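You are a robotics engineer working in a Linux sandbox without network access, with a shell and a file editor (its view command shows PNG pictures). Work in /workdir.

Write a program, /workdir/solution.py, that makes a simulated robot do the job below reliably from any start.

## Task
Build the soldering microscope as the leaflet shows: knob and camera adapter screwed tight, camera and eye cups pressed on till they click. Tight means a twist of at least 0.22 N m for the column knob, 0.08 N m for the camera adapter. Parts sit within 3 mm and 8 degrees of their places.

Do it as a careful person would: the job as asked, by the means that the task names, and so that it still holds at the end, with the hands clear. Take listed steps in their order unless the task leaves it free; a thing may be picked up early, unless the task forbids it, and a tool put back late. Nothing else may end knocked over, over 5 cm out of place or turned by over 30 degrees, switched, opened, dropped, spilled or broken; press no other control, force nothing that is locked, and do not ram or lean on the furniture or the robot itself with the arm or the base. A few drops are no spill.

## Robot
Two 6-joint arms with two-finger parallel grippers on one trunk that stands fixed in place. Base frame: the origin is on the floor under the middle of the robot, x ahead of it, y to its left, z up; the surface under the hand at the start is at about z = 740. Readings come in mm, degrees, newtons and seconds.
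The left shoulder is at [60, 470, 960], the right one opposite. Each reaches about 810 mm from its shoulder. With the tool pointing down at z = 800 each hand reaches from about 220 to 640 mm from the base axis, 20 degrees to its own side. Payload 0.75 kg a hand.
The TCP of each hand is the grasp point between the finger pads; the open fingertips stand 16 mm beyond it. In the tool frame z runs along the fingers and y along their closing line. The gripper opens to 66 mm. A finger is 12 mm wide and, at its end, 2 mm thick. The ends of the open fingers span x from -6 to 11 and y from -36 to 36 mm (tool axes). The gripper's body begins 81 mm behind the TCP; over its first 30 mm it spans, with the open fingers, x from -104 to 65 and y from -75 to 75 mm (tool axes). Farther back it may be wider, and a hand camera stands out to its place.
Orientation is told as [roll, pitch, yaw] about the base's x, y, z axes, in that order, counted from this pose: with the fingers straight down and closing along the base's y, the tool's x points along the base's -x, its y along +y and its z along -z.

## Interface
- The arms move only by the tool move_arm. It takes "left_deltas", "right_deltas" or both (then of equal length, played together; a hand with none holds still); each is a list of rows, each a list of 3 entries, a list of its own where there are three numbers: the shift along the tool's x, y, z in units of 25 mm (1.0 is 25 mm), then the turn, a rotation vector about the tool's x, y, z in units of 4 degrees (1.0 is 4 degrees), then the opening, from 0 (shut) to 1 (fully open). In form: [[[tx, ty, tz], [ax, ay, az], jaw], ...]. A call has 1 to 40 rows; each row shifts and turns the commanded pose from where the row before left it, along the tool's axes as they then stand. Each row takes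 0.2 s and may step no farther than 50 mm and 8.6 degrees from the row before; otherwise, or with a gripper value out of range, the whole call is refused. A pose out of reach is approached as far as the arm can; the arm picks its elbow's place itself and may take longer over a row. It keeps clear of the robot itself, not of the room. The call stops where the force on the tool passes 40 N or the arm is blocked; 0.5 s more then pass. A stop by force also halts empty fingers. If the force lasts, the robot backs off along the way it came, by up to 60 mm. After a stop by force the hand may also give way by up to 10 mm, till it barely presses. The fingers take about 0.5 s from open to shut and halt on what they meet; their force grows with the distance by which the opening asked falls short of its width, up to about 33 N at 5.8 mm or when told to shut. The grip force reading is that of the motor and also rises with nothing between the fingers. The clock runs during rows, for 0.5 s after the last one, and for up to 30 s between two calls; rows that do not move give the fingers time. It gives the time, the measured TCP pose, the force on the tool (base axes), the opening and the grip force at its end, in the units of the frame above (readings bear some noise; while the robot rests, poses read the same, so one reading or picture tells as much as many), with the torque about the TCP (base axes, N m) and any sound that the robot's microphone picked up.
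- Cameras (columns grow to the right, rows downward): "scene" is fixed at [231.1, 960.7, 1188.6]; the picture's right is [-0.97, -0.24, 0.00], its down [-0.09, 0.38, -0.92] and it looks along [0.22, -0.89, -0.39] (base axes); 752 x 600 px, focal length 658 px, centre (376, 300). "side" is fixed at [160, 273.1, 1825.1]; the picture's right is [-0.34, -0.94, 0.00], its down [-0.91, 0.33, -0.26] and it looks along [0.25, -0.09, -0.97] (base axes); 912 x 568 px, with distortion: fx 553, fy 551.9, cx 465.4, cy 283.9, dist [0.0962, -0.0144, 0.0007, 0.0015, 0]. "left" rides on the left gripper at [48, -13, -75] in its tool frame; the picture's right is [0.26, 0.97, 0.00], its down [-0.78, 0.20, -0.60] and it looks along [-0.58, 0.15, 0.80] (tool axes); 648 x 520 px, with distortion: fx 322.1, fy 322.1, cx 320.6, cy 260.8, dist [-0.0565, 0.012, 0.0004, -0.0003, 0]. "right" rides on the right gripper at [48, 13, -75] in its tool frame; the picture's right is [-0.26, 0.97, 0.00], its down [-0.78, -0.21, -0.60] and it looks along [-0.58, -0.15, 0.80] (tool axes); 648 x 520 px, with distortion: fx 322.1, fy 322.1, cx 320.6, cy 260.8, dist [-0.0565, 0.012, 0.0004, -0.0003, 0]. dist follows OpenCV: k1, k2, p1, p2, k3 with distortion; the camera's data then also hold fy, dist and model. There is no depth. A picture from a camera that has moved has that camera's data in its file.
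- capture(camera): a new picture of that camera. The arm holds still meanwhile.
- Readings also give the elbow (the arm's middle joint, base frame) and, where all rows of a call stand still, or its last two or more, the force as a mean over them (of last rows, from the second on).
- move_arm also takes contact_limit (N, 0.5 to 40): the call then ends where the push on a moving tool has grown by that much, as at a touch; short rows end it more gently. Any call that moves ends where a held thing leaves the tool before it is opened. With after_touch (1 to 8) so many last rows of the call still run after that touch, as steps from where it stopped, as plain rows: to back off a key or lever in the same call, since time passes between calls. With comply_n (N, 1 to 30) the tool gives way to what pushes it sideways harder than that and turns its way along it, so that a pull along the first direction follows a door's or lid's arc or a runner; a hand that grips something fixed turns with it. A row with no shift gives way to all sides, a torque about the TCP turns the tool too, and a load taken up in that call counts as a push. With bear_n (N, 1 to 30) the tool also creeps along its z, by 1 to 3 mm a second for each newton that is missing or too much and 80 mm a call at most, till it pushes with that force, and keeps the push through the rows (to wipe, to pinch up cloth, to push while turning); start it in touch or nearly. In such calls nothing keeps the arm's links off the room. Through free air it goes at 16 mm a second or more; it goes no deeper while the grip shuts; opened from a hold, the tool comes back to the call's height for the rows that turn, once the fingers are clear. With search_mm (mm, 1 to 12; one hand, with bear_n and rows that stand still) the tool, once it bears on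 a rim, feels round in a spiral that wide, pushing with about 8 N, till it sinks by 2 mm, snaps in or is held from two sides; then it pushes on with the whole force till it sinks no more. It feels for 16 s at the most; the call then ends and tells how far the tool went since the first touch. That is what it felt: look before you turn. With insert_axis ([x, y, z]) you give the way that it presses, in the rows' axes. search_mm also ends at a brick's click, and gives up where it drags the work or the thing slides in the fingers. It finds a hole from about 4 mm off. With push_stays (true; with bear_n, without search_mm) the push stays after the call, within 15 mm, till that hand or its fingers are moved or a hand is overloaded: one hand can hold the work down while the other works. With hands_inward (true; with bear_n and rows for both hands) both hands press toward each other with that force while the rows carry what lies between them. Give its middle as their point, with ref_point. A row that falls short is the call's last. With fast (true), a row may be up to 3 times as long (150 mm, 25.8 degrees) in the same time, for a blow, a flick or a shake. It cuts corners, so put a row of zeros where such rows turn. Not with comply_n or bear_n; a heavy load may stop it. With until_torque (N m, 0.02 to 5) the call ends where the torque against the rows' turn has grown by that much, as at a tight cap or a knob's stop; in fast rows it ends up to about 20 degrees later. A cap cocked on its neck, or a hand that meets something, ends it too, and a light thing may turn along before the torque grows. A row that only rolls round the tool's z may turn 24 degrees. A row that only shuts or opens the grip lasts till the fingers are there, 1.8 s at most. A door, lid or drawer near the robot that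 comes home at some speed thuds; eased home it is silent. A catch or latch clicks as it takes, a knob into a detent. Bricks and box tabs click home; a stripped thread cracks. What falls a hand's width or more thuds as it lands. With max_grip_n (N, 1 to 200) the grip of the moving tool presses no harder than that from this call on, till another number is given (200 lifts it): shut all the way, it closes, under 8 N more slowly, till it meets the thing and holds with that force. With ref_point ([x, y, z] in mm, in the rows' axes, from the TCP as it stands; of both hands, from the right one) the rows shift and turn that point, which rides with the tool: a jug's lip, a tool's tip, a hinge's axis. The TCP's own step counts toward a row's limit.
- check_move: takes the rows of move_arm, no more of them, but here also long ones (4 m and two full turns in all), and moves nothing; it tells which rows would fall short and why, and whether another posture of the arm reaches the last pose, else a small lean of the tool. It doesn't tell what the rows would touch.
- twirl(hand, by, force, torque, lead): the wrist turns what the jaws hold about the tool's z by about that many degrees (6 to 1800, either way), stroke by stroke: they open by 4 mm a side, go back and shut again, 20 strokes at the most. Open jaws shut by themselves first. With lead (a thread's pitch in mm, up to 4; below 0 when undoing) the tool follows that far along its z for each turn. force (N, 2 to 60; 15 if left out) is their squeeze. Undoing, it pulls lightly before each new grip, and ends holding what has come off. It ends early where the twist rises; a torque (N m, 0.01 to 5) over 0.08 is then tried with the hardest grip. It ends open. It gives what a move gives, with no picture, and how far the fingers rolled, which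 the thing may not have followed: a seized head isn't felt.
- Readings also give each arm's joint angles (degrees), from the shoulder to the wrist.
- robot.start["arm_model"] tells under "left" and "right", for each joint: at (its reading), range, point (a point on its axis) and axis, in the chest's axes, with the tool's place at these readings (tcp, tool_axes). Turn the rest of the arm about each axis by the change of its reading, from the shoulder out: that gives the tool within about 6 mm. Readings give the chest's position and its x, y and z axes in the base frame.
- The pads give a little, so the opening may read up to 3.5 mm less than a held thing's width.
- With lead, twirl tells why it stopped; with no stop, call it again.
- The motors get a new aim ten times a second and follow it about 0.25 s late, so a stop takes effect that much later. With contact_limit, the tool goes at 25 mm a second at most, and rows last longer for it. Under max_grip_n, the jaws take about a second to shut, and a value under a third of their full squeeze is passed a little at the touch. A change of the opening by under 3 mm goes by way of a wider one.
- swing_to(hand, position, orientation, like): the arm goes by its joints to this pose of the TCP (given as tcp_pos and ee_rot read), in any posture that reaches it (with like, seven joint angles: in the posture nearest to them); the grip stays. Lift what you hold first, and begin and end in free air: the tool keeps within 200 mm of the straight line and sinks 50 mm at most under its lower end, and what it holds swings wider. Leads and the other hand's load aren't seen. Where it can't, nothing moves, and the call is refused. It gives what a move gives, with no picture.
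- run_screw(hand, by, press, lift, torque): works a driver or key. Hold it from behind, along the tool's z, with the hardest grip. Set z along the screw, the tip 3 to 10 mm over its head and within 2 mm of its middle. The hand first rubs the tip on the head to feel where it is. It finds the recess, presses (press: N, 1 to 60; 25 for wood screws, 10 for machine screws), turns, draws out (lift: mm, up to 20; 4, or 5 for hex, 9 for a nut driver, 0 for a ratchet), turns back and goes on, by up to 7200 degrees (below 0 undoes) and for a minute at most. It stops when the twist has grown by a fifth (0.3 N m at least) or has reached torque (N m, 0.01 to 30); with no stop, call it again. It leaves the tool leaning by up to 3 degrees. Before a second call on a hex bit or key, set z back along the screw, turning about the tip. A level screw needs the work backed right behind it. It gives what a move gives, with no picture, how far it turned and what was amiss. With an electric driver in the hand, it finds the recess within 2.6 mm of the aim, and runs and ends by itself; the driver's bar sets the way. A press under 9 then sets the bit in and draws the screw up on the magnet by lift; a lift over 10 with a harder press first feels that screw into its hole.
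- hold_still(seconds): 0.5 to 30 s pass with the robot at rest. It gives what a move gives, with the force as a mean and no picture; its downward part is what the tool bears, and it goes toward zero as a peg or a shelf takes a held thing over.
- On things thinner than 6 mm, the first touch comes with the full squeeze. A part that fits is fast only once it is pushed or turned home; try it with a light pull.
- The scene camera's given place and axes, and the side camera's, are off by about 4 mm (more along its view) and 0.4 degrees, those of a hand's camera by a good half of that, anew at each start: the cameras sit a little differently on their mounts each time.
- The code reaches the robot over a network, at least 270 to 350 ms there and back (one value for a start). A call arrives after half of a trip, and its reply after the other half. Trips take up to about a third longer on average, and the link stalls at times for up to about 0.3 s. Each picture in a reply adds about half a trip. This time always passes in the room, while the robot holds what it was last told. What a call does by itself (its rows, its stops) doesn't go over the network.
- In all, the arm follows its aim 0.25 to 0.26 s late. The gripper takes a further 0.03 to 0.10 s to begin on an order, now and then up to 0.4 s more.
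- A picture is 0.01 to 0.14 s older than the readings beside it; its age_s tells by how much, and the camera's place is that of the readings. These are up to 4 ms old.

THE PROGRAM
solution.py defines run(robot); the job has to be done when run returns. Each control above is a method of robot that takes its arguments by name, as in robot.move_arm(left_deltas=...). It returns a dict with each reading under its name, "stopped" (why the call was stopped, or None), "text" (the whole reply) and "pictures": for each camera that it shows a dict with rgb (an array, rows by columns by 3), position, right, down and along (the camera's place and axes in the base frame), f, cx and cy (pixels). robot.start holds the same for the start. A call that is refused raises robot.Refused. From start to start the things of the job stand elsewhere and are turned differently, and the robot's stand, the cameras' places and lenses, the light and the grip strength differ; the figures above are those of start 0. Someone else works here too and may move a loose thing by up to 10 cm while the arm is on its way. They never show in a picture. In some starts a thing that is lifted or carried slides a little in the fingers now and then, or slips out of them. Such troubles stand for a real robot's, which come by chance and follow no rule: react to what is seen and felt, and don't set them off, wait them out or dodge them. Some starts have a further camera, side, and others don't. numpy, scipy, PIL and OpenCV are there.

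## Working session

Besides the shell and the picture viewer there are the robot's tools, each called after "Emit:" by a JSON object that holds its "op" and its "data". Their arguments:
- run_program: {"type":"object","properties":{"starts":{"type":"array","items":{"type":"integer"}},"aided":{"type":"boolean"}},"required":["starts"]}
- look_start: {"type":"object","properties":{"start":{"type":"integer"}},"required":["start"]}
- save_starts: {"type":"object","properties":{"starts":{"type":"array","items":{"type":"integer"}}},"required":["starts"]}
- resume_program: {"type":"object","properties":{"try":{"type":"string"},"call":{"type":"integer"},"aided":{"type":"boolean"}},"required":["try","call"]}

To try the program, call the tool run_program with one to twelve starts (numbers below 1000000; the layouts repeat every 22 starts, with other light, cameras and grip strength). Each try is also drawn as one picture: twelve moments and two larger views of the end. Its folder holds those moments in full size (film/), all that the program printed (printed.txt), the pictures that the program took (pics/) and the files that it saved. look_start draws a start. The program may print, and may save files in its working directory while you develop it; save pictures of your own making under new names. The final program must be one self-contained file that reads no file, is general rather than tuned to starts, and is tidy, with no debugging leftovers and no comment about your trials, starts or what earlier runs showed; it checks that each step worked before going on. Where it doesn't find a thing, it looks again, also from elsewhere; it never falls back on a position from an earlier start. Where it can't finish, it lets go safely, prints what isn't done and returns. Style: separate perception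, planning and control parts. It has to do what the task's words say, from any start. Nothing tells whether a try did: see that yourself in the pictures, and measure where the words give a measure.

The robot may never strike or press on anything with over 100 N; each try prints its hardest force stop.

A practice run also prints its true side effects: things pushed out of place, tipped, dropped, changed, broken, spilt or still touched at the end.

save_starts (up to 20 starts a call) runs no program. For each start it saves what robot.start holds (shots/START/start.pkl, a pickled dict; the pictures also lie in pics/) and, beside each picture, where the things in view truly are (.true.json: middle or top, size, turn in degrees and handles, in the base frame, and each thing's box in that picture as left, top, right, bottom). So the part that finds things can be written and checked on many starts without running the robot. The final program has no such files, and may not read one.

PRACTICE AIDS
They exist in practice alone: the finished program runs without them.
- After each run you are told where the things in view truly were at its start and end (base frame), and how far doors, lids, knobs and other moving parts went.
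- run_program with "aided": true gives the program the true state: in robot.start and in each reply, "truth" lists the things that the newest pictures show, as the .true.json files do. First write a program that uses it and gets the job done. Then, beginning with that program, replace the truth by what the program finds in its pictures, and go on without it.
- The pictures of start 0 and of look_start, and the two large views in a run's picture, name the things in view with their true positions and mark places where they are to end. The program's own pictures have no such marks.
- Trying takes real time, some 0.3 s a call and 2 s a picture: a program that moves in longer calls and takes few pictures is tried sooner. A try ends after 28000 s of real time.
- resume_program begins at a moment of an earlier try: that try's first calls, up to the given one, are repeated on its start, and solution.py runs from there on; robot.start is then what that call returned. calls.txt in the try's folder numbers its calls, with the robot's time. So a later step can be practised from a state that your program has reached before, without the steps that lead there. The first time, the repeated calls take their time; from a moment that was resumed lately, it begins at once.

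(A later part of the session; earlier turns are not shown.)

```bash
cd /workdir && cat src/i_handling.py src/j_fitting.py
```

```text
# ======================================================================================
# Control: taking hold of parts and putting them down
# ======================================================================================


class Handler:
    """Picks, carries and pushes parts; it knows each hand's latest move, and where a part went astray."""

    def __init__(self, shop):
        self.shop, self.world = shop, shop.world
        self.moves, self.astray = {}, None

    def lose(self, thing, why):
        self.astray, thing.pose, thing.is_caught = thing.middle, None, False
        return Setback(f"the {thing.kind.name} {why}")

    def is_empty(self, arm):
        return arm.opening < self.moves[arm.hand].width - 6

    def inspect(self, arm, thing, earlier=()):
        """Looks at a loose part and at those round it, and notes which are no longer there."""
        others = [t for t in self.world.loose() if t is not thing]
        others = sorted(others, key=lambda t: norm(t.middle - thing.middle))[:0 if earlier else 3]
        for loose in (thing, *others):
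            self.world.loosen(loose, 2.0 if loose is thing else 0.7)
        fit = self.shop.look(arm, [thing, *others], earlier=earlier)
        note("inspect", thing, fit, *[f"{t.kind.name} {fit.tally([t])}" for t in others])
        for loose in (thing, *others):
            if fit.misses(loose, fit.views[:1], 0.45 if loose is thing else 0.25):
                raise self.lose(loose, "is not where it was")
        return fit.views[0]

    def close_on(self, arm, move, look):
        """Brings the fingers round a part, with a look on the way, and shuts them; returns its pose in the tool frame."""
        thing, self.moves[arm.hand], arm.jaw = move.thing, move, move.opening / FULL_OPENING

        def tool(back):
            return shifted(thing.pose @ move.grip @ pose(-back * UP), -1.5 * (thing.kind is WASHER) * UP)

        self.shop.go(arm, [tool(back) for back in (45, 60, 80)])
        if norm(arm.tool[:3, 3] - tool(0)[:3, 3]) > 54:
            arm.glide(tool(45), 10.0)
        run_up = RunUp(arm, tool(10), -tool(0)[:3, 2])
        run_up.to(tool(28))
        arm.learn(tool(28), 0.9)
        look()
        for _ in range(3):
            run_up.to(tool(0))
            miss = twist_between(tool(0), arm.tool)[:3]
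            note("in", miss, arm.stopped or "")
            if norm(miss) < 1.6 or arm.stopped:
                break
            arm.learn(tool(0), 0.7)
        if norm(miss) > 3.5:
            raise Setback(f"the fingers do not get round the {thing.kind.name}")
        place = inverse(arm.tool) @ thing.pose
        arm.set_jaw(0, 5)
        note("shut", move.width, arm.opening)
        if not -4.5 < arm.opening - move.width < 2.5:
            raise Setback(f"the fingers have not closed on the {thing.kind.name}")
        return shifted(place, [0, -apply(place, move.grip[:3, 3])[1], 0])

    def pick(self, move):
        """Takes a part up; returns the arm, or None if the part lies otherwise than was thought."""
        thing, planned, tool = move.thing, move.thing.pose, move.thing.pose @ move.grip
        arm = self.shop.take_arm(move.hand)
        arm.jaw = move.opening / FULL_OPENING
        sight, side = (tool @ arm.calibration.mount)[:3, 2], tool[:3, 1]
        slant = sight * [0.7, 0.7, 1] + side * math.copysign(0.6, side @ (thing.middle - shoulder(arm.hand))) - 0.2 * UP
        near = arm.calibration.joints(tool @ pose(-30 * UP))
        self.shop.face(arm, thing.middle, np.add((150, 200, 280), thing.kind.radius), slant, near)
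        far = self.inspect(arm, thing)
        if thing.kind.difference(planned, thing.pose) > 6:
            return None
        arm.hold = Hold(thing, self.close_on(arm, move, lambda: self.inspect(arm, thing, [far])), move.contact)
        arm.glide(shifted(arm.tool, move.lift))
        self.look(arm)
        note("held", thing, FIT, twist_between(arm.hold.rest, arm.hold.place))
        return arm

    def look(self, arm, helper=None, shaken=False):
        """Looks at a held part, and makes sure that it is still there."""
        self.shop.look(arm, (), helper, shaken=shaken)
        if self.is_empty(arm):
            raise Setback(f"the {arm.held.kind.name} has slipped from the fingers")

    def let_go(self, arm):
        arm.relax()
        arm.hold = None
        arm.set_jaw(self.moves[arm.hand].opening if arm.hand in self.moves else arm.opening, 4)
        arm.glide(arm.tool @ pose(-38 * UP), 10.0)

    def set_down(self, arm, goal):
        thing = arm.held

        def tool(rise):
            return shifted(goal, rise * UP) @ inverse(arm.hold.place)

        self.shop.go(arm, [tool(rise) for rise in (30, 50, 80)])
        self.look(arm)
        arm.glide(tool(-1.0), 7.0)
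        for _ in range(2):
            if thing.pose[2, 3] > goal[2, 3] + 1.5:
                arm.glide(tool(-2.0), 3.0)
        note("down", twist_between(tool(0), arm.tool), arm.force)
        self.let_go(arm)
        self.inspect(arm, thing)

    def steady(self, arm, thing, choices):
        """A hand takes hold of a seated part, clear of the first set of solids that allows it; tells whether it could."""
        move = next(filter(None, (self.shop.planner(thing, solids).in_place([arm.hand]) for solids in choices)), None)
        if move is not None:
            note("steady", move.width, (thing.pose @ move.grip)[:3, 2], move.grip[:3, 3])
            self.close_on(arm, move, lambda: self.shop.look(arm, [thing]))
        return move is not None

    def straighten(self, step):
        """Turns a seated part that has swung aside back to its place, with the tips of shut fingers."""
        thing, move = step.thing, self.shop.planner(step.thing).poke(step.swing(self.world))
        if move is None:
            raise Setback(f"the {thing.kind.name} cannot be set straight")
        arm = self.shop.take_arm(move.hand)
        self.moves[arm.hand], arm.jaw = move, 0.0

        def tool(back):
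            straight = turned_about(thing.pose, apply(thing.pose, step.mouth), rot_z(step.swing(self.world)))
            return shifted(straight @ move.grip, back * move.lift)

        def swung():
            return (thing.pose @ move.grip - tool(0))[:3, 3] @ move.lift

        self.shop.go(arm, [tool(swung() + back) for back in (22, 35)])
        run_up, aim = RunUp(arm, tool(0), move.lift), 0.0
        run_up.to(tool(swung() + 7))
        arm.learn(tool(swung() + 7), 0.8)
        for attempt in range(4):
            self.shop.look(arm, [thing], shaken=True)
            note("poke", thing, FIT, step.swing(self.world), swung(), twist_between(tool(0), arm.tool)[:3], arm.force, yaws())
            if swung() < 0.6:
                break
            aim = max(aim - 0.7 * swung() * (attempt > 0), -4.0)
            run_up.to(tool(aim))
        arm.glide(tool(swung() + 25), 8.0)
# ======================================================================================
# Control: fitting a part to its mate
# ======================================================================================


class Mating:
    """A part on its way to the pose `goal` at its seat; its places are those of its mouth, in a frame at the mate's entrance."""

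    def __init__(self, world, step, goal):
        self.world, self.step, self.thing = world, step, step.thing
        self.mouth = inverse(goal) @ step.goal(world) @ pose(step.mouth)

    @property
    def gate(self):
        return self.step.goal(self.world) @ pose(self.step.mouth + self.step.travel * UP)

    @property
    def axis(self):
        return self.gate[:3, 2]

    @property
    def state(self):
        return inverse(self.gate) @ self.thing.pose @ self.mouth

    @property
    def aside(self):
        return norm(self.state[:2, 3])

    @property
    def depth(self):
        return -self.state[2, 3]

    @property
    def height(self):
        """How far the part is from its seat."""
        return self.step.travel - self.depth

    @property
    def is_home(self):
        return abs(self.height) < 2 and self.aside < 2.2 and norm(vec_of(self.state[:3, :3])) < 6

    def has_entered(self, margin=0.0):
        """Whether the mate guides the part, or else the part is so well over it that it may be let go."""
        if self.step.drop > self.step.travel:
            return (self.aside < 0.6 + margin and self.depth > -3.5) or (self.aside < 1.6 and self.depth > 0.6)
        return self.aside < 2.5 + 0.3 * self.depth and self.depth > margin + min(1.8, 0.55 * self.step.travel)

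    def place(self, height, aside=(0, 0), turn=None):
        """The part's pose with its mouth at some height over the entrance."""
        return self.gate @ pose((*aside, height), turn) @ inverse(self.mouth)


class Strokes:
    """Turns a part on its thread by arcs about the thread's axis, with a new grip for each."""

    def __init__(self, arm, mating, opening):
        self.arm, self.mating, self.opening = arm, mating, opening
        self.grip, self.turned = inverse(arm.hold.place), 0.0
        self.first, self.last = 0, 0

    def tool(self, turn):
        sunk = min(self.turned / 360 * self.mating.step.pitch + 0.4, self.mating.step.travel)
        return self.mating.place(-sunk, turn=rot_z(turn)) @ self.grip

    @property
    def at(self):
        return yaw_of(inverse(self.mating.gate) @ self.arm.tool @ inverse(self.grip) @ self.mating.mouth)

    def limit(self, space, way, most):
        """How far the hand can go round one way, in reach and with room."""
        turn, before = 0, self.arm.q
        while abs(turn) < most:
            tool = self.tool(turn + way)
            q, low = space.reach(tool), shifted(tool, -self.mating.step.travel * self.mating.axis)
            if q is None or np.abs(q - before).max() > 26 or awkwardness(q) > 2.8 or room_of(space.field, low[None], self.opening)[0] < LEAST_ROOM:
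                break
            turn, before = turn + way, q
        return turn

    def find_range(self, space):
        self.last = self.limit(space, -5, 90)
        self.first = self.limit(space, 5, 115 + self.last)

    def sweep(self, share):
        """The room that the arm takes on a share of its range."""
        tools = [self.tool(turn) for turn in np.linspace(self.first * share, self.last * share, 6)]
        return [arm_solid(self.arm.hand, self.arm.calibration.rough_joints(tool), tool, self.opening) for tool in tools]

    def arc(self, end, pace):
        """Postures on the way to a turn, at most `pace` degrees apart, and closer where the wrist swings fast."""
        turns = np.linspace(self.at, end, 25)
        postures = self.arm.calibration.rough_joints(np.array([self.tool(turn) for turn in turns]))
        length = np.r_[0, np.cumsum(np.fmax(np.abs(np.diff(turns)) / pace, np.abs(np.diff(postures, axis=0)).max(1) / 13) + 1e-9)]
        return self.arm.postures_along([self.tool(turn) for turn in np.interp(eased(length[-1]) * length[-1], length, turns)])

    def turn(self, press=0.0, pace=6.0, **options):
        """Grips the part and turns it on; returns how far."""
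        arm, start = self.arm, self.at
        arm.jaw = 0.0
        arm.push(self.arc(self.last, pace), -press * self.mating.axis, wait=1, **options)
        self.turned += start - self.at
        return start - self.at

    def go_back(self):
        arm, goal = self.arm, self.tool(self.first)
        arm.jaw = self.opening / FULL_OPENING
        arm.follow(self.arc(self.first, 7.0), wait=1)
        for _ in range(2):
            if norm(twist_between(goal, arm.tool)[:3]) > 3.5:
                note("  back", twist_between(goal, arm.tool)[:3], arm.stopped or "")
                arm.learn(goal, 0.5)
                RunUp(arm, goal, self.mating.axis).to(goal)


class Fitting(Mating):
    """One hand brings the part that it holds home, while the other watches or holds the work."""

    def __init__(self, handler, arm, step, goal):
        super().__init__(handler.world, step, goal)
        self.handler, self.shop, self.arm = handler, handler.shop, arm
        self.helper, self.run_up, self.name = None, None, step.kind.name

    def tool(self, height, aside=(0, 0)):
        return self.place(height, aside) @ inverse(self.arm.hold.place)

    def look(self, shaken=False):
        self.handler.look(self.arm, self.helper, shaken)

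    def hover(self):
        """Brings the part's mouth close over its mate, and the other hand's camera beside it."""
        self.shop.go(self.arm, [self.tool(height) for height in (30, 45)])
        self.look()
        tell(self, "above", FIT)
        self.helper = self.shop.watch(self.arm, self.gate[:3, 3] + 8 * self.axis)
        self.run_up = RunUp(self.arm, self.tool(0), self.axis)
        for height, gain in ((15, 0.9), (4, 0.7)):
            self.run_up.to(self.tool(height))
            self.arm.learn(self.tool(height), gain)
            self.look()
            tell(self, "hover", FIT)

    def enter(self):
        """Dips the part's mouth at its mate till it goes in."""
        step, random = self.step, np.random.default_rng(0)
        for attempt in range(14):
            aside = random.normal(size=2) * 0.06 * attempt * (step.drop < step.travel)
            self.run_up.to(self.tool(-min(5.0, step.travel + 1), aside))
            tell(self, "try", aside)
            if self.has_entered(0.4) or attempt % 3 == 1:
                self.look(shaken=True)
                tell(self, "look", FIT)
                if self.has_entered(0.04 * attempt * (step.drop > step.travel)):
                    return
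            self.arm.learn(self.tool(0, aside), 0.6, self.axis)
        raise Setback(f"the {self.name} does not go in")

    def slide_home(self):
        """Lowers the part along its mate in short moves, backing off where it sticks, and presses it lightly home."""
        arm, step, sticks = self.arm, self.step, 0
        while self.height > 4 and sticks < 3:
            depth = min(self.depth + 20, step.travel - 1)
            arm.press(self.tool(-depth), step=6.0)
            tell(self, "slid")
            if self.depth < depth - 5 or self.aside > 4:
                sticks += 1
                arm.press(self.tool(2 - self.depth))
                self.look(shaken=True)
                tell(self, "stuck", FIT)
            elif depth == step.travel - 1:
                break
        for _ in range(2 * (sticks < 3)):
            if self.height > step.drop + 0.3:
                arm.press(self.tool(-step.travel - 1.5), -3 * self.axis)
                tell(self, "pressed")

    def touch(self):
        """Centres the part over a mate that may hold it from the first touch on, and sets it on lightly."""
        for _ in range(4):
            self.run_up.to(self.tool(4))
            tell(self, "hop")
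            miss = self.aside
            self.arm.learn(self.tool(4), 0.6)
            if miss < 0.6:
                break
        self.look()
        tell(self, "look", FIT)
        self.run_up.to(self.tool(-1.5))
        tell(self, "touch")
        self.look(shaken=True)
        tell(self, "look", FIT, yaws())

    def snap(self):
        """Presses the part on, harder each time, till it clicks."""
        for force in (0, 4, 8, 12, 16, 20, 25, 30):
            self.arm.press(self.tool(-self.step.travel), -force * self.axis)
            tell(self, "press", force)
            if "click" in self.arm.sound:
                return
            self.look(shaken=True)
            tell(self, "look", FIT, yaws())
        raise Setback(f"the {self.name} does not click")

    def screw(self):
        """Turns the part down its thread; tells whether its twist has then stopped three strokes running.

        A bearer that would turn along is held by the other hand or else pressed on its seat.
        """
        arm, step, self.helper, self.thing.is_caught = self.arm, self.step, None, True
        strokes, press, stops = Strokes(arm, self, self.handler.moves[arm.hand].opening), 0.0, 0
        if step.on is not None:
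            strokes.find_range(self.shop.space(arm, alone=True))
            press = 14.0 * (not self.handler.steady(arm.partner, step.on.thing, map(strokes.sweep, (1.0, 0.7, 0.4, 0.0))))
        if arm.partner.jaw > 0:
            self.shop.park(arm.partner)
        strokes.find_range(self.shop.space(arm))
        note("range", strokes.first, strokes.last, press)
        if strokes.first - strokes.last < 20:
            raise Setback(f"there is no room to turn the {self.name}")
        strokes.turn(max(press, 2.0))
        tell(self, "turn")
        while stops < 3 and strokes.turned < 360 * (step.travel / step.pitch + 3):
            strokes.go_back()
            turned = strokes.turn(press, 3.0 if stops else 6.0, until_torque=step.twist + 0.08)
            tell(self, "turn", strokes.turned, turned, arm.opening, arm.torque * 100, yaws(arm))
            if self.handler.is_empty(arm):
                return False
            stops = 1 + stops * (turned < 10) if "torque" in (arm.stopped or "") else 0
        self.strokes = strokes
        return stops == 3

    def confirm(self):
        """Looks at the part that was let go, if need be from elsewhere too, and makes sure that it sits in its place."""
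        arm, step, thing = self.arm, self.step, self.thing
        for turn in (None, 40, -40):
            thing.pose, thing.cov = self.place(-step.travel), spread(1.5, 2.0)
            if turn is not None:
                sight = rot_z(turn) @ unit((thing.middle - shoulder(arm.hand)) * [1, 1, 0]) - 0.6 * UP
                self.shop.face(arm, thing.middle, np.add((130, 180, 250), thing.kind.radius), sight)
            fit = self.shop.look(arm, [thing], self.helper, shaken=True)
            tell(self, "left", FIT, yaws())
            if fit.support(thing) > 0.6 and self.is_home:
                return
        tilts = [None] + [rot_vec(rot_z(turn) @ (10, 0, 0)) for turn in (0, 90, 180, 270)]
        places = [self.place(height, turn=tilt) for height in np.linspace(-step.travel, 0, 3) for tilt in tilts]
        if best_place(thing, places, spread(2.5, 4.0), fit.views, self.world) < 0.5:
            raise self.handler.lose(thing, "is not in its place")
        tell(self, "found")
        thing.is_caught = thing.is_caught and self.depth > 1.5
        raise Setback(f"the {self.name} does not sit right")

    def finish(self, is_fast=True):
        for arm in (self.arm, self.arm.partner):
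            if arm.jaw == 0:
                self.handler.let_go(arm)
        self.confirm()
        if not is_fast:
            raise Setback(f"the {self.name} is not tight")
        self.thing.seat_on(self.step.bearer(self.world))

    def run(self):
        if not self.thing.is_caught:
            self.hover()
            if self.step.pitch or self.step.clicks:
                self.touch()
            else:
                self.enter()
                self.slide_home()
        if self.step.clicks:
            self.snap()
        self.finish(self.screw() if self.step.pitch else True)
```

```bash
cd /workdir && cat src/k_job.py
```

```text
# ======================================================================================
# The job: building step by step
# ======================================================================================


class Builder:
    """Takes the steps of the leaflet one by one, and tries again after a setback."""

    ATTEMPTS, STRAIGHT = 8, {FOCUS_ARM: 0.7, HEAD: 1.5, RING_LIGHT: 0.9}

    def __init__(self, robot):
        self.shop, self.steps = Workshop(robot), leaflet_steps()
        self.world, self.arms, self.handler = self.shop.world, self.shop.arms, Handler(self.shop)
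        self.troubles, self.move = (Setback, robot.Refused, np.linalg.LinAlgError), None

    def plan(self, step):
        """The next carry for a step: of the handiest part of its kind, or else of a part that is in the way."""
        things = [t for t in self.world.loose() if t.kind is step.kind]
        if not things:
            raise Setback(f"no {step.kind.name} has been found")
        moves = [min((self.shop.planner(thing).plan(step) for thing in things), key=lambda option: option[0])[1]]
        move = next(filter(None, itertools.chain(moves, (self.shop.planner(thing).make_way(step) for thing in things))), None)
        if move is None:
            raise self.handler.lose(things[0], "seems to lie where no hand can take it")
        return move

    def take_again(self, step):
        """Takes hold of a part that has caught on its thread; returns the arm."""
        thing, thing.pose = step.thing, step.goal(self.world)
        self.move = self.shop.planner(thing).in_place(HANDS, strokes=True)
        if self.move is None:
            raise Setback(f"no hand can turn the {thing.kind.name}")
        arm = self.shop.take_arm(self.move.hand)
        arm.hold = Hold(thing, self.handler.close_on(arm, self.move, lambda: self.shop.look(arm, shaken=True)), self.move.contact)
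        return arm

    def carry(self, step):
        """Carries a part for a step to its seat, by way of the bench if need be."""
        if step.thing is not None and step.thing.is_caught:
            return Fitting(self.handler, self.take_again(step), step, step.goal(self.world)).run()
        for _ in range(8):
            move = self.move = self.plan(step)
            note("==", move.thing.kind.name, move.hand, move.is_final, move.width, angle_between((move.goal @ move.grip)[:3, 2], -UP))
            arm = self.handler.pick(move)
            if arm is not None and move.is_final:
                step.thing = move.thing
                return Fitting(self.handler, arm, step, move.goal).run()
            if arm is not None:
                self.handler.set_down(arm, move.goal)
        raise Setback(f"the {step.kind.name} does not get to its place")

    def free_hands(self, step):
        """Gets the hands free after a setback; a part that is held and not fast goes back on the bench."""
        handler = self.handler
        for arm in sorted(self.arms.values(), key=lambda arm: arm.held is not None):
            if arm.held is not None and handler.is_empty(arm):
                handler.lose(arm.held, "has fallen")
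                arm.hold = None
            if arm.held is not None and not arm.held.is_caught:
                arm.relax()
                arm.glide(shifted(arm.tool, step.way_out(self.world, arm.held, 20.0)))
                self.shop.park(arm.partner)
                handler.look(arm)
                handler.set_down(arm, self.shop.planner(arm.held).put_away(arm.hand, arm.hold.place, handler.moves[arm.hand].opening))
            elif arm.jaw == 0 or arm.held is not None or self.shop.space(arm).gap(arm.q) < 5:
                handler.let_go(arm)

    def find_strays(self, step, attempt):
        """Looks for parts that went astray: round where they were, and then, if the step needs one, all over the table."""
        point, self.handler.astray = self.handler.astray, None
        if point is not None:
            self.shop.search(point, 45 * attempt)
            note("searched", [t.kind.name for t in self.world.parts if t.pose is None])
        if any(t.kind is step.kind and t.pose is None for t in self.world.parts):
            self.shop.search(None, 70 * (attempt + 1))
            note("surveyed", [t.kind.name for t in self.world.parts if t.pose is None])

    def do(self, step):
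        for attempt in range(self.ATTEMPTS):
            try:
                self.move = None
                if attempt:
                    self.free_hands(step)
                self.find_strays(step, attempt)
                return self.carry(step)
            except self.troubles as trouble:
                note("SETBACK", trouble)
                print(f"Trying again: {trouble}.")
                if self.move is not None and self.move.thing.pose is not None:
                    self.move.thing.shunned.append(self.move)
        raise Setback(f"the {step.kind.name} could not be fitted")

    def set_straight(self):
        """Turns back the parts that have swung on their seats during the work."""
        for _ in range(3):
            self.shop.review()
            swung = [step for kind, most in self.STRAIGHT.items() for step in self.steps
                     if step.kind is kind and abs(step.swing(self.world)) > most]
            note("review", FIT, [round(step.swing(self.world), 1) for step in self.steps if step.kind in self.STRAIGHT], yaws())
            if not swung:
                return
            for step in swung:
                try:
                    self.handler.straighten(step)
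                except self.troubles as trouble:
                    note("SETBACK", trouble)
                    print(f"Trying again: {trouble}.")
                    self.free_hands(step)

    def build(self):
        self.shop.take_stock()
        for step in self.steps:
            self.do(step)
        self.set_straight()

    def leave(self):
        """Lets go safely, takes the hands away and tells what is not done."""
        undone = [step for step in self.steps if step.thing is None or not step.thing.seated]
        actions = [functools.partial(self.free_hands, step) for step in undone[:1]]
        for action in actions + [functools.partial(self.shop.park, arm) for arm in self.arms.values()]:
            try:
                if self.world.fixtures is not None:
                    action()
            except self.troubles as trouble:
                print(f"While taking the hands away: {trouble}.")
        print(f"Not fitted: {', '.join(step.kind.name for step in undone)}." if undone else "The microscope is built.")


def run(robot):
    builder = Builder(robot)
    try:
        builder.build()
    except builder.troubles as trouble:
        print(f"Giving up: {trouble}.")
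    builder.leave()
```

Emit:
{"op": "run_program", "data": {"starts": [7,8,9,4,5,6,10,14,15,17,18,19], "aided": true}}

```text
start 7: the program crashed; ended at 0 s after 0 calls; force stops 0; side effects: none; picture: runs/028_start7/film.png
truly, at the start (base frame, mm): blue stage plate middle [321.0, 376.0, 753.0], turned 12.0 degrees; stage clip middle [340.0, 297.0, 757.0], turned 29.0 degrees; stage clip middle [463.0, -96.0, 757.0], turned 60.0 degrees; yellow spot lamp middle [527.0, 169.0, 782.0], turned -10.0 degrees; yellow spot lamp middle [354.0, 158.0, 782.0], turned -21.0 degrees; ring light middle [510.0, 255.0, 761.0], turned -90.0 degrees; red guard lens middle [294.0, -20.0, 758.0], turned 125.0 degrees; brass spacer sleeve middle [596.0, -272.0, 760.0], turned -123.0 degrees; focus arm middle [459.0, 459.0, 769.0], turned 16.0 degrees; black column washer middle [322.0, -222.0, 758.0], turned -90.0 degrees; zoom body middle [565.0, -110.0, 788.0], turned -90.0 degrees; prism head middle [353.0, -424.0, 772.0], turned -127.0 degrees; eyepiece middle [278.0, 127.0, 764.0], turned 170.0 degrees; eyepiece middle [383.0, -246.0, 773.0], turned 139.0 degrees; column knob middle [472.0, -268.0, 761.0], turned -97.0 degrees; camera adapter middle [589.0, -206.0, 768.0], turned -142.0 degrees
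truly, at the end (base frame, mm): blue stage plate middle [321.0, 376.0, 753.0], turned 12.0 degrees; stage clip middle [340.0, 297.0, 757.0], turned 29.0 degrees; stage clip middle [463.0, -96.0, 757.0], turned 60.0 degrees; yellow spot lamp middle [527.0, 169.0, 782.0], turned -10.0 degrees; yellow spot lamp middle [354.0, 158.0, 782.0], turned -21.0 degrees; ring light middle [510.0, 255.0, 761.0], turned -90.0 degrees; red guard lens middle [294.0, -20.0, 758.0], turned 125.0 degrees; brass spacer sleeve middle [596.0, -272.0, 760.0], turned -123.0 degrees; focus arm middle [459.0, 459.0, 769.0], turned 16.0 degrees; black column washer middle [322.0, -222.0, 758.0], turned -90.0 degrees; zoom body middle [565.0, -110.0, 788.0], turned -90.0 degrees; prism head middle [353.0, -424.0, 772.0], turned -127.0 degrees; eyepiece middle [278.0, 127.0, 764.0], turned 170.0 degrees; eyepiece middle [383.0, -246.0, 773.0], turned 139.0 degrees; column knob middle [472.0, -268.0, 761.0], turned -97.0 degrees; camera adapter middle [589.0, -206.0, 768.0], turned -142.0 degrees
Traceback (most recent call last):
  File "solution.py", line 15, in run
    if START in(7,8,9): chain_(robot,[8,11,12,13,14,15,16,17,18],3,quick)
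                        ~~~~~~^^^^^^^^^^^^^^^^^^^^^^^^^^^^^^^^^^^^^^^^^^^
  File "/workdir/dev/drv.py", line 12, in chain_
    b=Builder(Rec(robot)); b.ATTEMPTS=attempts
              ~~~^^^^^^^
  File "/workdir/dev/rec.py", line 5, in __init__
    def __init__(s,robot,base=0): Rec.current=s; s.base=base; s._r=robot; s.start=robot.start; s.Refused=robot.Refused; s.log=[('start',{},s._strip(robot.start),0)]; s.t=0; s.truth=None; s.t0=time.time()
                                                                                                                                           ~~~~~~~~^^^^^^^^^^^^^
  File "/workdir/dev/rec.py", line 9, in _strip
    with open('log.pk','ab') as f: pickle.dump((getattr(s,'_last',('start',{})),o),f)
                                                ~~~~~~~^^^^^^^^^^^^^^^^^^^^^^^^
  File "/workdir/dev/drv.py", line 8, in ga
    if time.time()-s.t0>60*minutes: raise End()
                   ^^^^
  File "/workdir/dev/drv.py", line 8, in ga
    if time.time()-s.t0>60*minutes: raise End()
                   ^^^^
  File "/workdir/dev/drv.py", line 8, in ga
    if time.time()-s.t0>60*minutes: raise End()
                   ^^^^
RecursionError: maximum recursion depth exceeded

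start 8: the program crashed; ended at 0 s after 0 calls; force stops 0; side effects: none; picture: runs/028_start8/film.png
truly, at the start (base frame, mm): blue stage plate middle [310.0, 164.0, 753.0], turned -85.0 degrees; stage clip middle [271.0, -152.0, 752.0], turned -108.0 degrees; stage clip middle [612.0, -85.0, 757.0], turned 104.0 degrees; yellow spot lamp middle [421.0, 30.0, 782.0], turned -135.0 degrees; yellow spot lamp middle [663.0, -310.0, 773.0], turned -118.0 degrees; ring light middle [542.0, 47.0, 761.0], turned 133.0 degrees; red guard lens middle [430.0, -443.0, 758.0], turned 54.0 degrees; brass spacer sleeve middle [467.0, -517.0, 760.0], turned 7.0 degrees; focus arm middle [499.0, 233.0, 768.0], turned 163.0 degrees; black column washer middle [322.0, -472.0, 758.0], turned -90.0 degrees; zoom body middle [635.0, -431.0, 779.0], turned -103.0 degrees; prism head middle [541.0, -462.0, 781.0], turned 89.0 degrees; eyepiece middle [514.0, -80.0, 773.0], turned -166.0 degrees; eyepiece middle [486.0, -739.0, 755.0], turned -175.0 degrees; column knob middle [678.0, -528.0, 752.0], turned -28.0 degrees; camera adapter middle [580.0, -578.0, 768.0], turned -167.0 degrees
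truly, at the end (base frame, mm): blue stage plate middle [310.0, 164.0, 753.0], turned -85.0 degrees; stage clip middle [271.0, -152.0, 752.0], turned -108.0 degrees; stage clip middle [612.0, -85.0, 757.0], turned 104.0 degrees; yellow spot lamp middle [421.0, 30.0, 782.0], turned -135.0 degrees; yellow spot lamp middle [663.0, -310.0, 773.0], turned -118.0 degrees; ring light middle [542.0, 47.0, 761.0], turned 133.0 degrees; red guard lens middle [430.0, -443.0, 758.0], turned 54.0 degrees; brass spacer sleeve middle [467.0, -517.0, 760.0], turned 7.0 degrees; focus arm middle [499.0, 233.0, 768.0], turned 163.0 degrees; black column washer middle [322.0, -472.0, 758.0], turned -90.0 degrees; zoom body middle [635.0, -431.0, 779.0], turned -103.0 degrees; prism head middle [541.0, -462.0, 781.0], turned 89.0 degrees; eyepiece middle [514.0, -80.0, 773.0], turned -166.0 degrees; eyepiece middle [486.0, -739.0, 755.0], turned -175.0 degrees; column knob middle [678.0, -528.0, 752.0], turned -28.0 degrees; camera adapter middle [580.0, -578.0, 768.0], turned -167.0 degrees
Traceback (most recent call last):
  File "solution.py", line 15, in run
    if START in(7,8,9): chain_(robot,[8,11,12,13,14,15,16,17,18],3,quick)
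                        ~~~~~~^^^^^^^^^^^^^^^^^^^^^^^^^^^^^^^^^^^^^^^^^^^
  File "/workdir/dev/drv.py", line 12, in chain_
    b=Builder(Rec(robot)); b.ATTEMPTS=attempts
              ~~~^^^^^^^
  File "/workdir/dev/rec.py", line 5, in __init__
    def __init__(s,robot,base=0): Rec.current=s; s.base=base; s._r=robot; s.start=robot.start; s.Refused=robot.Refused; s.log=[('start',{},s._strip(robot.start),0)]; s.t=0; s.truth=None; s.t0=time.time()
                                                                                                                                           ~~~~~~~~^^^^^^^^^^^^^
  File "/workdir/dev/rec.py", line 9, in _strip
    with open('log.pk','ab') as f: pickle.dump((getattr(s,'_last',('start',{})),o),f)
                                                ~~~~~~~^^^^^^^^^^^^^^^^^^^^^^^^
  File "/workdir/dev/drv.py", line 8, in ga
    if time.time()-s.t0>60*minutes: raise End()
                   ^^^^
  File "/workdir/dev/drv.py", line 8, in ga
    if time.time()-s.t0>60*minutes: raise End()
                   ^^^^
  File "/workdir/dev/drv.py", line 8, in ga
    if time.time()-s.t0>60*minutes: raise End()
                   ^^^^
RecursionError: maximum recursion depth exceeded

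start 9: the program crashed; ended at 0 s after 0 calls; force stops 0; side effects: none; picture: runs/028_start9/film.png
truly, at the start (base frame, mm): blue stage plate middle [326.0, 212.0, 753.0], turned 4.0 degrees; stage clip middle [264.0, 284.0, 748.0], turned -28.0 degrees; stage clip middle [350.0, 125.0, 757.0], turned 161.0 degrees; yellow spot lamp middle [398.0, 308.0, 782.0], turned 99.0 degrees; yellow spot lamp middle [494.0, 109.0, 782.0], turned -42.0 degrees; ring light middle [510.0, 205.0, 761.0], turned -90.0 degrees; red guard lens middle [559.0, -418.0, 756.0], turned -107.0 degrees; brass spacer sleeve middle [460.0, -354.0, 760.0], turned 106.0 degrees; focus arm middle [588.0, 420.0, 769.0], turned 176.0 degrees; black column washer middle [322.0, -272.0, 758.0], turned -90.0 degrees; zoom body middle [598.0, -149.0, 788.0], turned -90.0 degrees; prism head middle [558.0, -276.0, 781.0], turned -124.0 degrees; eyepiece middle [381.0, -318.0, 773.0], turned 83.0 degrees; eyepiece middle [277.0, 51.0, 764.0], turned -50.0 degrees; column knob middle [309.0, -204.0, 761.0], turned 42.0 degrees; camera adapter middle [402.0, -494.0, 759.0], turned -167.0 degrees
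truly, at the end (base frame, mm): blue stage plate middle [326.0, 212.0, 753.0], turned 4.0 degrees; stage clip middle [264.0, 284.0, 748.0], turned -28.0 degrees; stage clip middle [350.0, 125.0, 757.0], turned 161.0 degrees; yellow spot lamp middle [398.0, 308.0, 782.0], turned 99.0 degrees; yellow spot lamp middle [494.0, 109.0, 782.0], turned -42.0 degrees; ring light middle [510.0, 205.0, 761.0], turned -90.0 degrees; red guard lens middle [559.0, -418.0, 756.0], turned -107.0 degrees; brass spacer sleeve middle [460.0, -354.0, 760.0], turned 106.0 degrees; focus arm middle [588.0, 420.0, 769.0], turned 176.0 degrees; black column washer middle [322.0, -272.0, 758.0], turned -90.0 degrees; zoom body middle [598.0, -149.0, 788.0], turned -90.0 degrees; prism head middle [558.0, -276.0, 781.0], turned -124.0 degrees; eyepiece middle [381.0, -318.0, 773.0], turned 83.0 degrees; eyepiece middle [277.0, 51.0, 764.0], turned -50.0 degrees; column knob middle [309.0, -204.0, 761.0], turned 42.0 degrees; camera adapter middle [402.0, -494.0, 759.0], turned -167.0 degrees
Traceback (most recent call last):
  File "solution.py", line 15, in run
    if START in(7,8,9): chain_(robot,[8,11,12,13,14,15,16,17,18],3,quick)
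                        ~~~~~~^^^^^^^^^^^^^^^^^^^^^^^^^^^^^^^^^^^^^^^^^^^
  File "/workdir/dev/drv.py", line 12, in chain_
    b=Builder(Rec(robot)); b.ATTEMPTS=attempts
              ~~~^^^^^^^
  File "/workdir/dev/rec.py", line 5, in __init__
    def __init__(s,robot,base=0): Rec.current=s; s.base=base; s._r=robot; s.start=robot.start; s.Refused=robot.Refused; s.log=[('start',{},s._strip(robot.start),0)]; s.t=0; s.truth=None; s.t0=time.time()
                                                                                                                                           ~~~~~~~~^^^^^^^^^^^^^
  File "/workdir/dev/rec.py", line 9, in _strip
    with open('log.pk','ab') as f: pickle.dump((getattr(s,'_last',('start',{})),o),f)
                                                ~~~~~~~^^^^^^^^^^^^^^^^^^^^^^^^
  File "/workdir/dev/drv.py", line 8, in ga
    if time.time()-s.t0>60*minutes: raise End()
                   ^^^^
  File "/workdir/dev/drv.py", line 8, in ga
    if time.time()-s.t0>60*minutes: raise End()
                   ^^^^
  File "/workdir/dev/drv.py", line 8, in ga
    if time.time()-s.t0>60*minutes: raise End()
                   ^^^^
RecursionError: maximum recursion depth exceeded

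start 4: the program crashed; ended at 0 s after 0 calls; force stops 0; side effects: none; picture: runs/028_start4/film.png
truly, at the start (base frame, mm): blue stage plate middle [397.0, 331.0, 753.0], turned -27.0 degrees; stage clip middle [558.0, 355.0, 748.0], turned 71.0 degrees; stage clip middle [637.0, 356.0, 748.0], turned 101.0 degrees; yellow spot lamp middle [351.0, -20.0, 782.0], turned 41.0 degrees; yellow spot lamp middle [715.0, -286.0, 773.0], turned -142.0 degrees; ring light middle [629.0, 128.0, 761.0], turned 153.0 degrees; red guard lens middle [723.0, -199.0, 750.0], turned 22.0 degrees; brass spacer sleeve middle [474.0, -372.0, 760.0], turned 2.0 degrees; focus arm middle [563.0, 275.0, 771.0], turned -90.0 degrees; black column washer middle [372.0, -322.0, 758.0], turned -90.0 degrees; zoom body middle [510.0, -223.0, 788.0], turned 120.0 degrees; prism head middle [573.0, -387.0, 781.0], turned -13.0 degrees; eyepiece middle [374.0, -160.0, 773.0], turned 161.0 degrees; eyepiece middle [317.0, -214.0, 764.0], turned -107.0 degrees; column knob middle [316.0, -402.0, 752.0], turned -114.0 degrees; camera adapter middle [522.0, -521.0, 759.0], turned 116.0 degrees
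truly, at the end (base frame, mm): blue stage plate middle [397.0, 331.0, 753.0], turned -27.0 degrees; stage clip middle [558.0, 355.0, 748.0], turned 71.0 degrees; stage clip middle [637.0, 356.0, 748.0], turned 101.0 degrees; yellow spot lamp middle [351.0, -20.0, 782.0], turned 41.0 degrees; yellow spot lamp middle [715.0, -286.0, 773.0], turned -142.0 degrees; ring light middle [629.0, 128.0, 761.0], turned 153.0 degrees; red guard lens middle [723.0, -199.0, 750.0], turned 22.0 degrees; brass spacer sleeve middle [474.0, -372.0, 760.0], turned 2.0 degrees; focus arm middle [563.0, 275.0, 771.0], turned -90.0 degrees; black column washer middle [372.0, -322.0, 758.0], turned -90.0 degrees; zoom body middle [510.0, -223.0, 788.0], turned 120.0 degrees; prism head middle [573.0, -387.0, 781.0], turned -13.0 degrees; eyepiece middle [374.0, -160.0, 773.0], turned 161.0 degrees; eyepiece middle [317.0, -214.0, 764.0], turned -107.0 degrees; column knob middle [316.0, -402.0, 752.0], turned -114.0 degrees; camera adapter middle [522.0, -521.0, 759.0], turned 116.0 degrees
Traceback (most recent call last):
  File "solution.py", line 16, in run
    else: chain_(robot)
          ~~~~~~^^^^^^^
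  File "/workdir/dev/drv.py", line 12, in chain_
    b=Builder(Rec(robot)); b.ATTEMPTS=attempts
              ~~~^^^^^^^
  File "/workdir/dev/rec.py", line 5, in __init__
    def __init__(s,robot,base=0): Rec.current=s; s.base=base; s._r=robot; s.start=robot.start; s.Refused=robot.Refused; s.log=[('start',{},s._strip(robot.start),0)]; s.t=0; s.truth=None; s.t0=time.time()
                                                                                                                                           ~~~~~~~~^^^^^^^^^^^^^
  File "/workdir/dev/rec.py", line 9, in _strip
    with open('log.pk','ab') as f: pickle.dump((getattr(s,'_last',('start',{})),o),f)
                                                ~~~~~~~^^^^^^^^^^^^^^^^^^^^^^^^
  File "/workdir/dev/drv.py", line 8, in ga
    if time.time()-s.t0>60*minutes: raise End()
                   ^^^^
  File "/workdir/dev/drv.py", line 8, in ga
    if time.time()-s.t0>60*minutes: raise End()
                   ^^^^
  File "/workdir/dev/drv.py", line 8, in ga
    if time.time()-s.t0>60*minutes: raise End()
                   ^^^^
RecursionError: maximum recursion depth exceeded

start 5: the program crashed; ended at 0 s after 0 calls; force stops 0; side effects: none; picture: runs/028_start5/film.png
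truly, at the start (base frame, mm): blue stage plate middle [332.0, 407.0, 752.0], turned 100.0 degrees; stage clip middle [336.0, 250.0, 757.0], turned -68.0 degrees; stage clip middle [437.0, 302.0, 757.0], turned 135.0 degrees; yellow spot lamp middle [679.0, -138.0, 773.0], turned 83.0 degrees; yellow spot lamp middle [454.0, -307.0, 782.0], turned -74.0 degrees; ring light middle [560.0, 255.0, 761.0], turned -90.0 degrees; red guard lens middle [513.0, -208.0, 758.0], turned -104.0 degrees; brass spacer sleeve middle [397.0, -404.0, 751.0], turned 155.0 degrees; focus arm middle [552.0, 479.0, 768.0], turned -159.0 degrees; black column washer middle [372.0, -222.0, 758.0], turned -90.0 degrees; zoom body middle [585.0, -106.0, 788.0], turned 55.0 degrees; prism head middle [626.0, -324.0, 781.0], turned -115.0 degrees; eyepiece middle [315.0, -227.0, 764.0], turned 2.0 degrees; eyepiece middle [349.0, -19.0, 773.0], turned 171.0 degrees; column knob middle [345.0, -104.0, 761.0], turned 96.0 degrees; camera adapter middle [334.0, -379.0, 759.0], turned -127.0 degrees
truly, at the end (base frame, mm): blue stage plate middle [332.0, 407.0, 752.0], turned 100.0 degrees; stage clip middle [336.0, 250.0, 757.0], turned -68.0 degrees; stage clip middle [437.0, 302.0, 757.0], turned 135.0 degrees; yellow spot lamp middle [679.0, -138.0, 773.0], turned 83.0 degrees; yellow spot lamp middle [454.0, -307.0, 782.0], turned -74.0 degrees; ring light middle [560.0, 255.0, 761.0], turned -90.0 degrees; red guard lens middle [513.0, -208.0, 758.0], turned -104.0 degrees; brass spacer sleeve middle [397.0, -404.0, 751.0], turned 155.0 degrees; focus arm middle [552.0, 479.0, 768.0], turned -159.0 degrees; black column washer middle [372.0, -222.0, 758.0], turned -90.0 degrees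; zoom body middle [585.0, -106.0, 788.0], turned 55.0 degrees; prism head middle [626.0, -324.0, 781.0], turned -115.0 degrees; eyepiece middle [315.0, -227.0, 764.0], turned 2.0 degrees; eyepiece middle [349.0, -19.0, 773.0], turned 171.0 degrees; column knob middle [345.0, -104.0, 761.0], turned 96.0 degrees; camera adapter middle [334.0, -379.0, 759.0], turned -127.0 degrees
Traceback (most recent call last):
  File "solution.py", line 16, in run
    else: chain_(robot)
          ~~~~~~^^^^^^^
  File "/workdir/dev/drv.py", line 12, in chain_
    b=Builder(Rec(robot)); b.ATTEMPTS=attempts
              ~~~^^^^^^^
  File "/workdir/dev/rec.py", line 5, in __init__
    def __init__(s,robot,base=0): Rec.current=s; s.base=base; s._r=robot; s.start=robot.start; s.Refused=robot.Refused; s.log=[('start',{},s._strip(robot.start),0)]; s.t=0; s.truth=None; s.t0=time.time()
                                                                                                                                           ~~~~~~~~^^^^^^^^^^^^^
  File "/workdir/dev/rec.py", line 9, in _strip
    with open('log.pk','ab') as f: pickle.dump((getattr(s,'_last',('start',{})),o),f)
                                                ~~~~~~~^^^^^^^^^^^^^^^^^^^^^^^^
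  File "/workdir/dev/drv.py", line 8, in ga
    if time.time()-s.t0>60*minutes: raise End()
                   ^^^^
  File "/workdir/dev/drv.py", line 8, in ga
    if time.time()-s.t0>60*minutes: raise End()
                   ^^^^
  File "/workdir/dev/drv.py", line 8, in ga
    if time.time()-s.t0>60*minutes: raise End()
                   ^^^^
RecursionError: maximum recursion depth exceeded

start 6: the program crashed; ended at 0 s after 0 calls; force stops 0; side effects: none; picture: runs/028_start6/film.png
truly, at the start (base frame, mm): blue stage plate middle [388.0, 246.0, 753.0], turned 72.0 degrees; stage clip middle [328.0, -41.0, 751.0], turned 54.0 degrees; stage clip middle [692.0, 148.0, 748.0], turned -160.0 degrees; yellow spot lamp middle [381.0, -274.0, 782.0], turned 154.0 degrees; yellow spot lamp middle [342.0, -121.0, 782.0], turned -140.0 degrees; ring light middle [560.0, 105.0, 761.0], turned -90.0 degrees; red guard lens middle [457.0, -368.0, 758.0], turned -31.0 degrees; brass spacer sleeve middle [315.0, -293.0, 751.0], turned -88.0 degrees; focus arm middle [539.0, 288.0, 771.0], turned 158.0 degrees; black column washer middle [372.0, -372.0, 758.0], turned -90.0 degrees; zoom body middle [532.0, -259.0, 788.0], turned 7.0 degrees; prism head middle [596.0, -533.0, 776.0], turned -22.0 degrees; eyepiece middle [706.0, -384.0, 764.0], turned 176.0 degrees; eyepiece middle [352.0, -189.0, 773.0], turned -13.0 degrees; column knob middle [631.0, -361.0, 761.0], turned -16.0 degrees; camera adapter middle [558.0, -330.0, 768.0], turned 37.0 degrees
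truly, at the end (base frame, mm): blue stage plate middle [388.0, 246.0, 753.0], turned 72.0 degrees; stage clip middle [328.0, -41.0, 751.0], turned 54.0 degrees; stage clip middle [692.0, 148.0, 748.0], turned -160.0 degrees; yellow spot lamp middle [381.0, -274.0, 782.0], turned 154.0 degrees; yellow spot lamp middle [342.0, -121.0, 782.0], turned -140.0 degrees; ring light middle [560.0, 105.0, 761.0], turned -90.0 degrees; red guard lens middle [457.0, -368.0, 758.0], turned -31.0 degrees; brass spacer sleeve middle [315.0, -293.0, 751.0], turned -88.0 degrees; focus arm middle [539.0, 288.0, 771.0], turned 158.0 degrees; black column washer middle [372.0, -372.0, 758.0], turned -90.0 degrees; zoom body middle [532.0, -259.0, 788.0], turned 7.0 degrees; prism head middle [596.0, -533.0, 776.0], turned -22.0 degrees; eyepiece middle [706.0, -384.0, 764.0], turned 176.0 degrees; eyepiece middle [352.0, -189.0, 773.0], turned -13.0 degrees; column knob middle [631.0, -361.0, 761.0], turned -16.0 degrees; camera adapter middle [558.0, -330.0, 768.0], turned 37.0 degrees
Traceback (most recent call last):
  File "solution.py", line 16, in run
    else: chain_(robot)
          ~~~~~~^^^^^^^
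  File "/workdir/dev/drv.py", line 12, in chain_
    b=Builder(Rec(robot)); b.ATTEMPTS=attempts
              ~~~^^^^^^^
  File "/workdir/dev/rec.py", line 5, in __init__
    def __init__(s,robot,base=0): Rec.current=s; s.base=base; s._r=robot; s.start=robot.start; s.Refused=robot.Refused; s.log=[('start',{},s._strip(robot.start),0)]; s.t=0; s.truth=None; s.t0=time.time()
                                                                                                                                           ~~~~~~~~^^^^^^^^^^^^^
  File "/workdir/dev/rec.py", line 9, in _strip
    with open('log.pk','ab') as f: pickle.dump((getattr(s,'_last',('start',{})),o),f)
                                                ~~~~~~~^^^^^^^^^^^^^^^^^^^^^^^^
  File "/workdir/dev/drv.py", line 8, in ga
    if time.time()-s.t0>60*minutes: raise End()
                   ^^^^
  File "/workdir/dev/drv.py", line 8, in ga
    if time.time()-s.t0>60*minutes: raise End()
                   ^^^^
  File "/workdir/dev/drv.py", line 8, in ga
    if time.time()-s.t0>60*minutes: raise End()
                   ^^^^
RecursionError: maximum recursion depth exceeded

start 10: the program crashed; ended at 0 s after 0 calls; force stops 0; side effects: none; picture: runs/028_start10/film.png
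truly, at the start (base frame, mm): blue stage plate middle [381.0, 314.0, 753.0], turned -174.0 degrees; stage clip middle [616.0, 170.0, 757.0], turned -18.0 degrees; stage clip middle [358.0, 121.0, 757.0], turned 77.0 degrees; yellow spot lamp middle [481.0, 163.0, 782.0], turned -164.0 degrees; yellow spot lamp middle [420.0, -243.0, 782.0], turned 1.0 degrees; ring light middle [560.0, 255.0, 761.0], turned -90.0 degrees; red guard lens middle [594.0, -193.0, 758.0], turned 23.0 degrees; brass spacer sleeve middle [315.0, -325.0, 751.0], turned -178.0 degrees; focus arm middle [591.0, 419.0, 771.0], turned 42.0 degrees; black column washer middle [372.0, -222.0, 758.0], turned -90.0 degrees; zoom body middle [689.0, -87.0, 783.0], turned 4.0 degrees; prism head middle [610.0, -324.0, 781.0], turned -50.0 degrees; eyepiece middle [690.0, -204.0, 764.0], turned -3.0 degrees; eyepiece middle [313.0, -58.0, 764.0], turned -168.0 degrees; column knob middle [509.0, -378.0, 752.0], turned -78.0 degrees; camera adapter middle [469.0, -308.0, 768.0], turned -89.0 degrees
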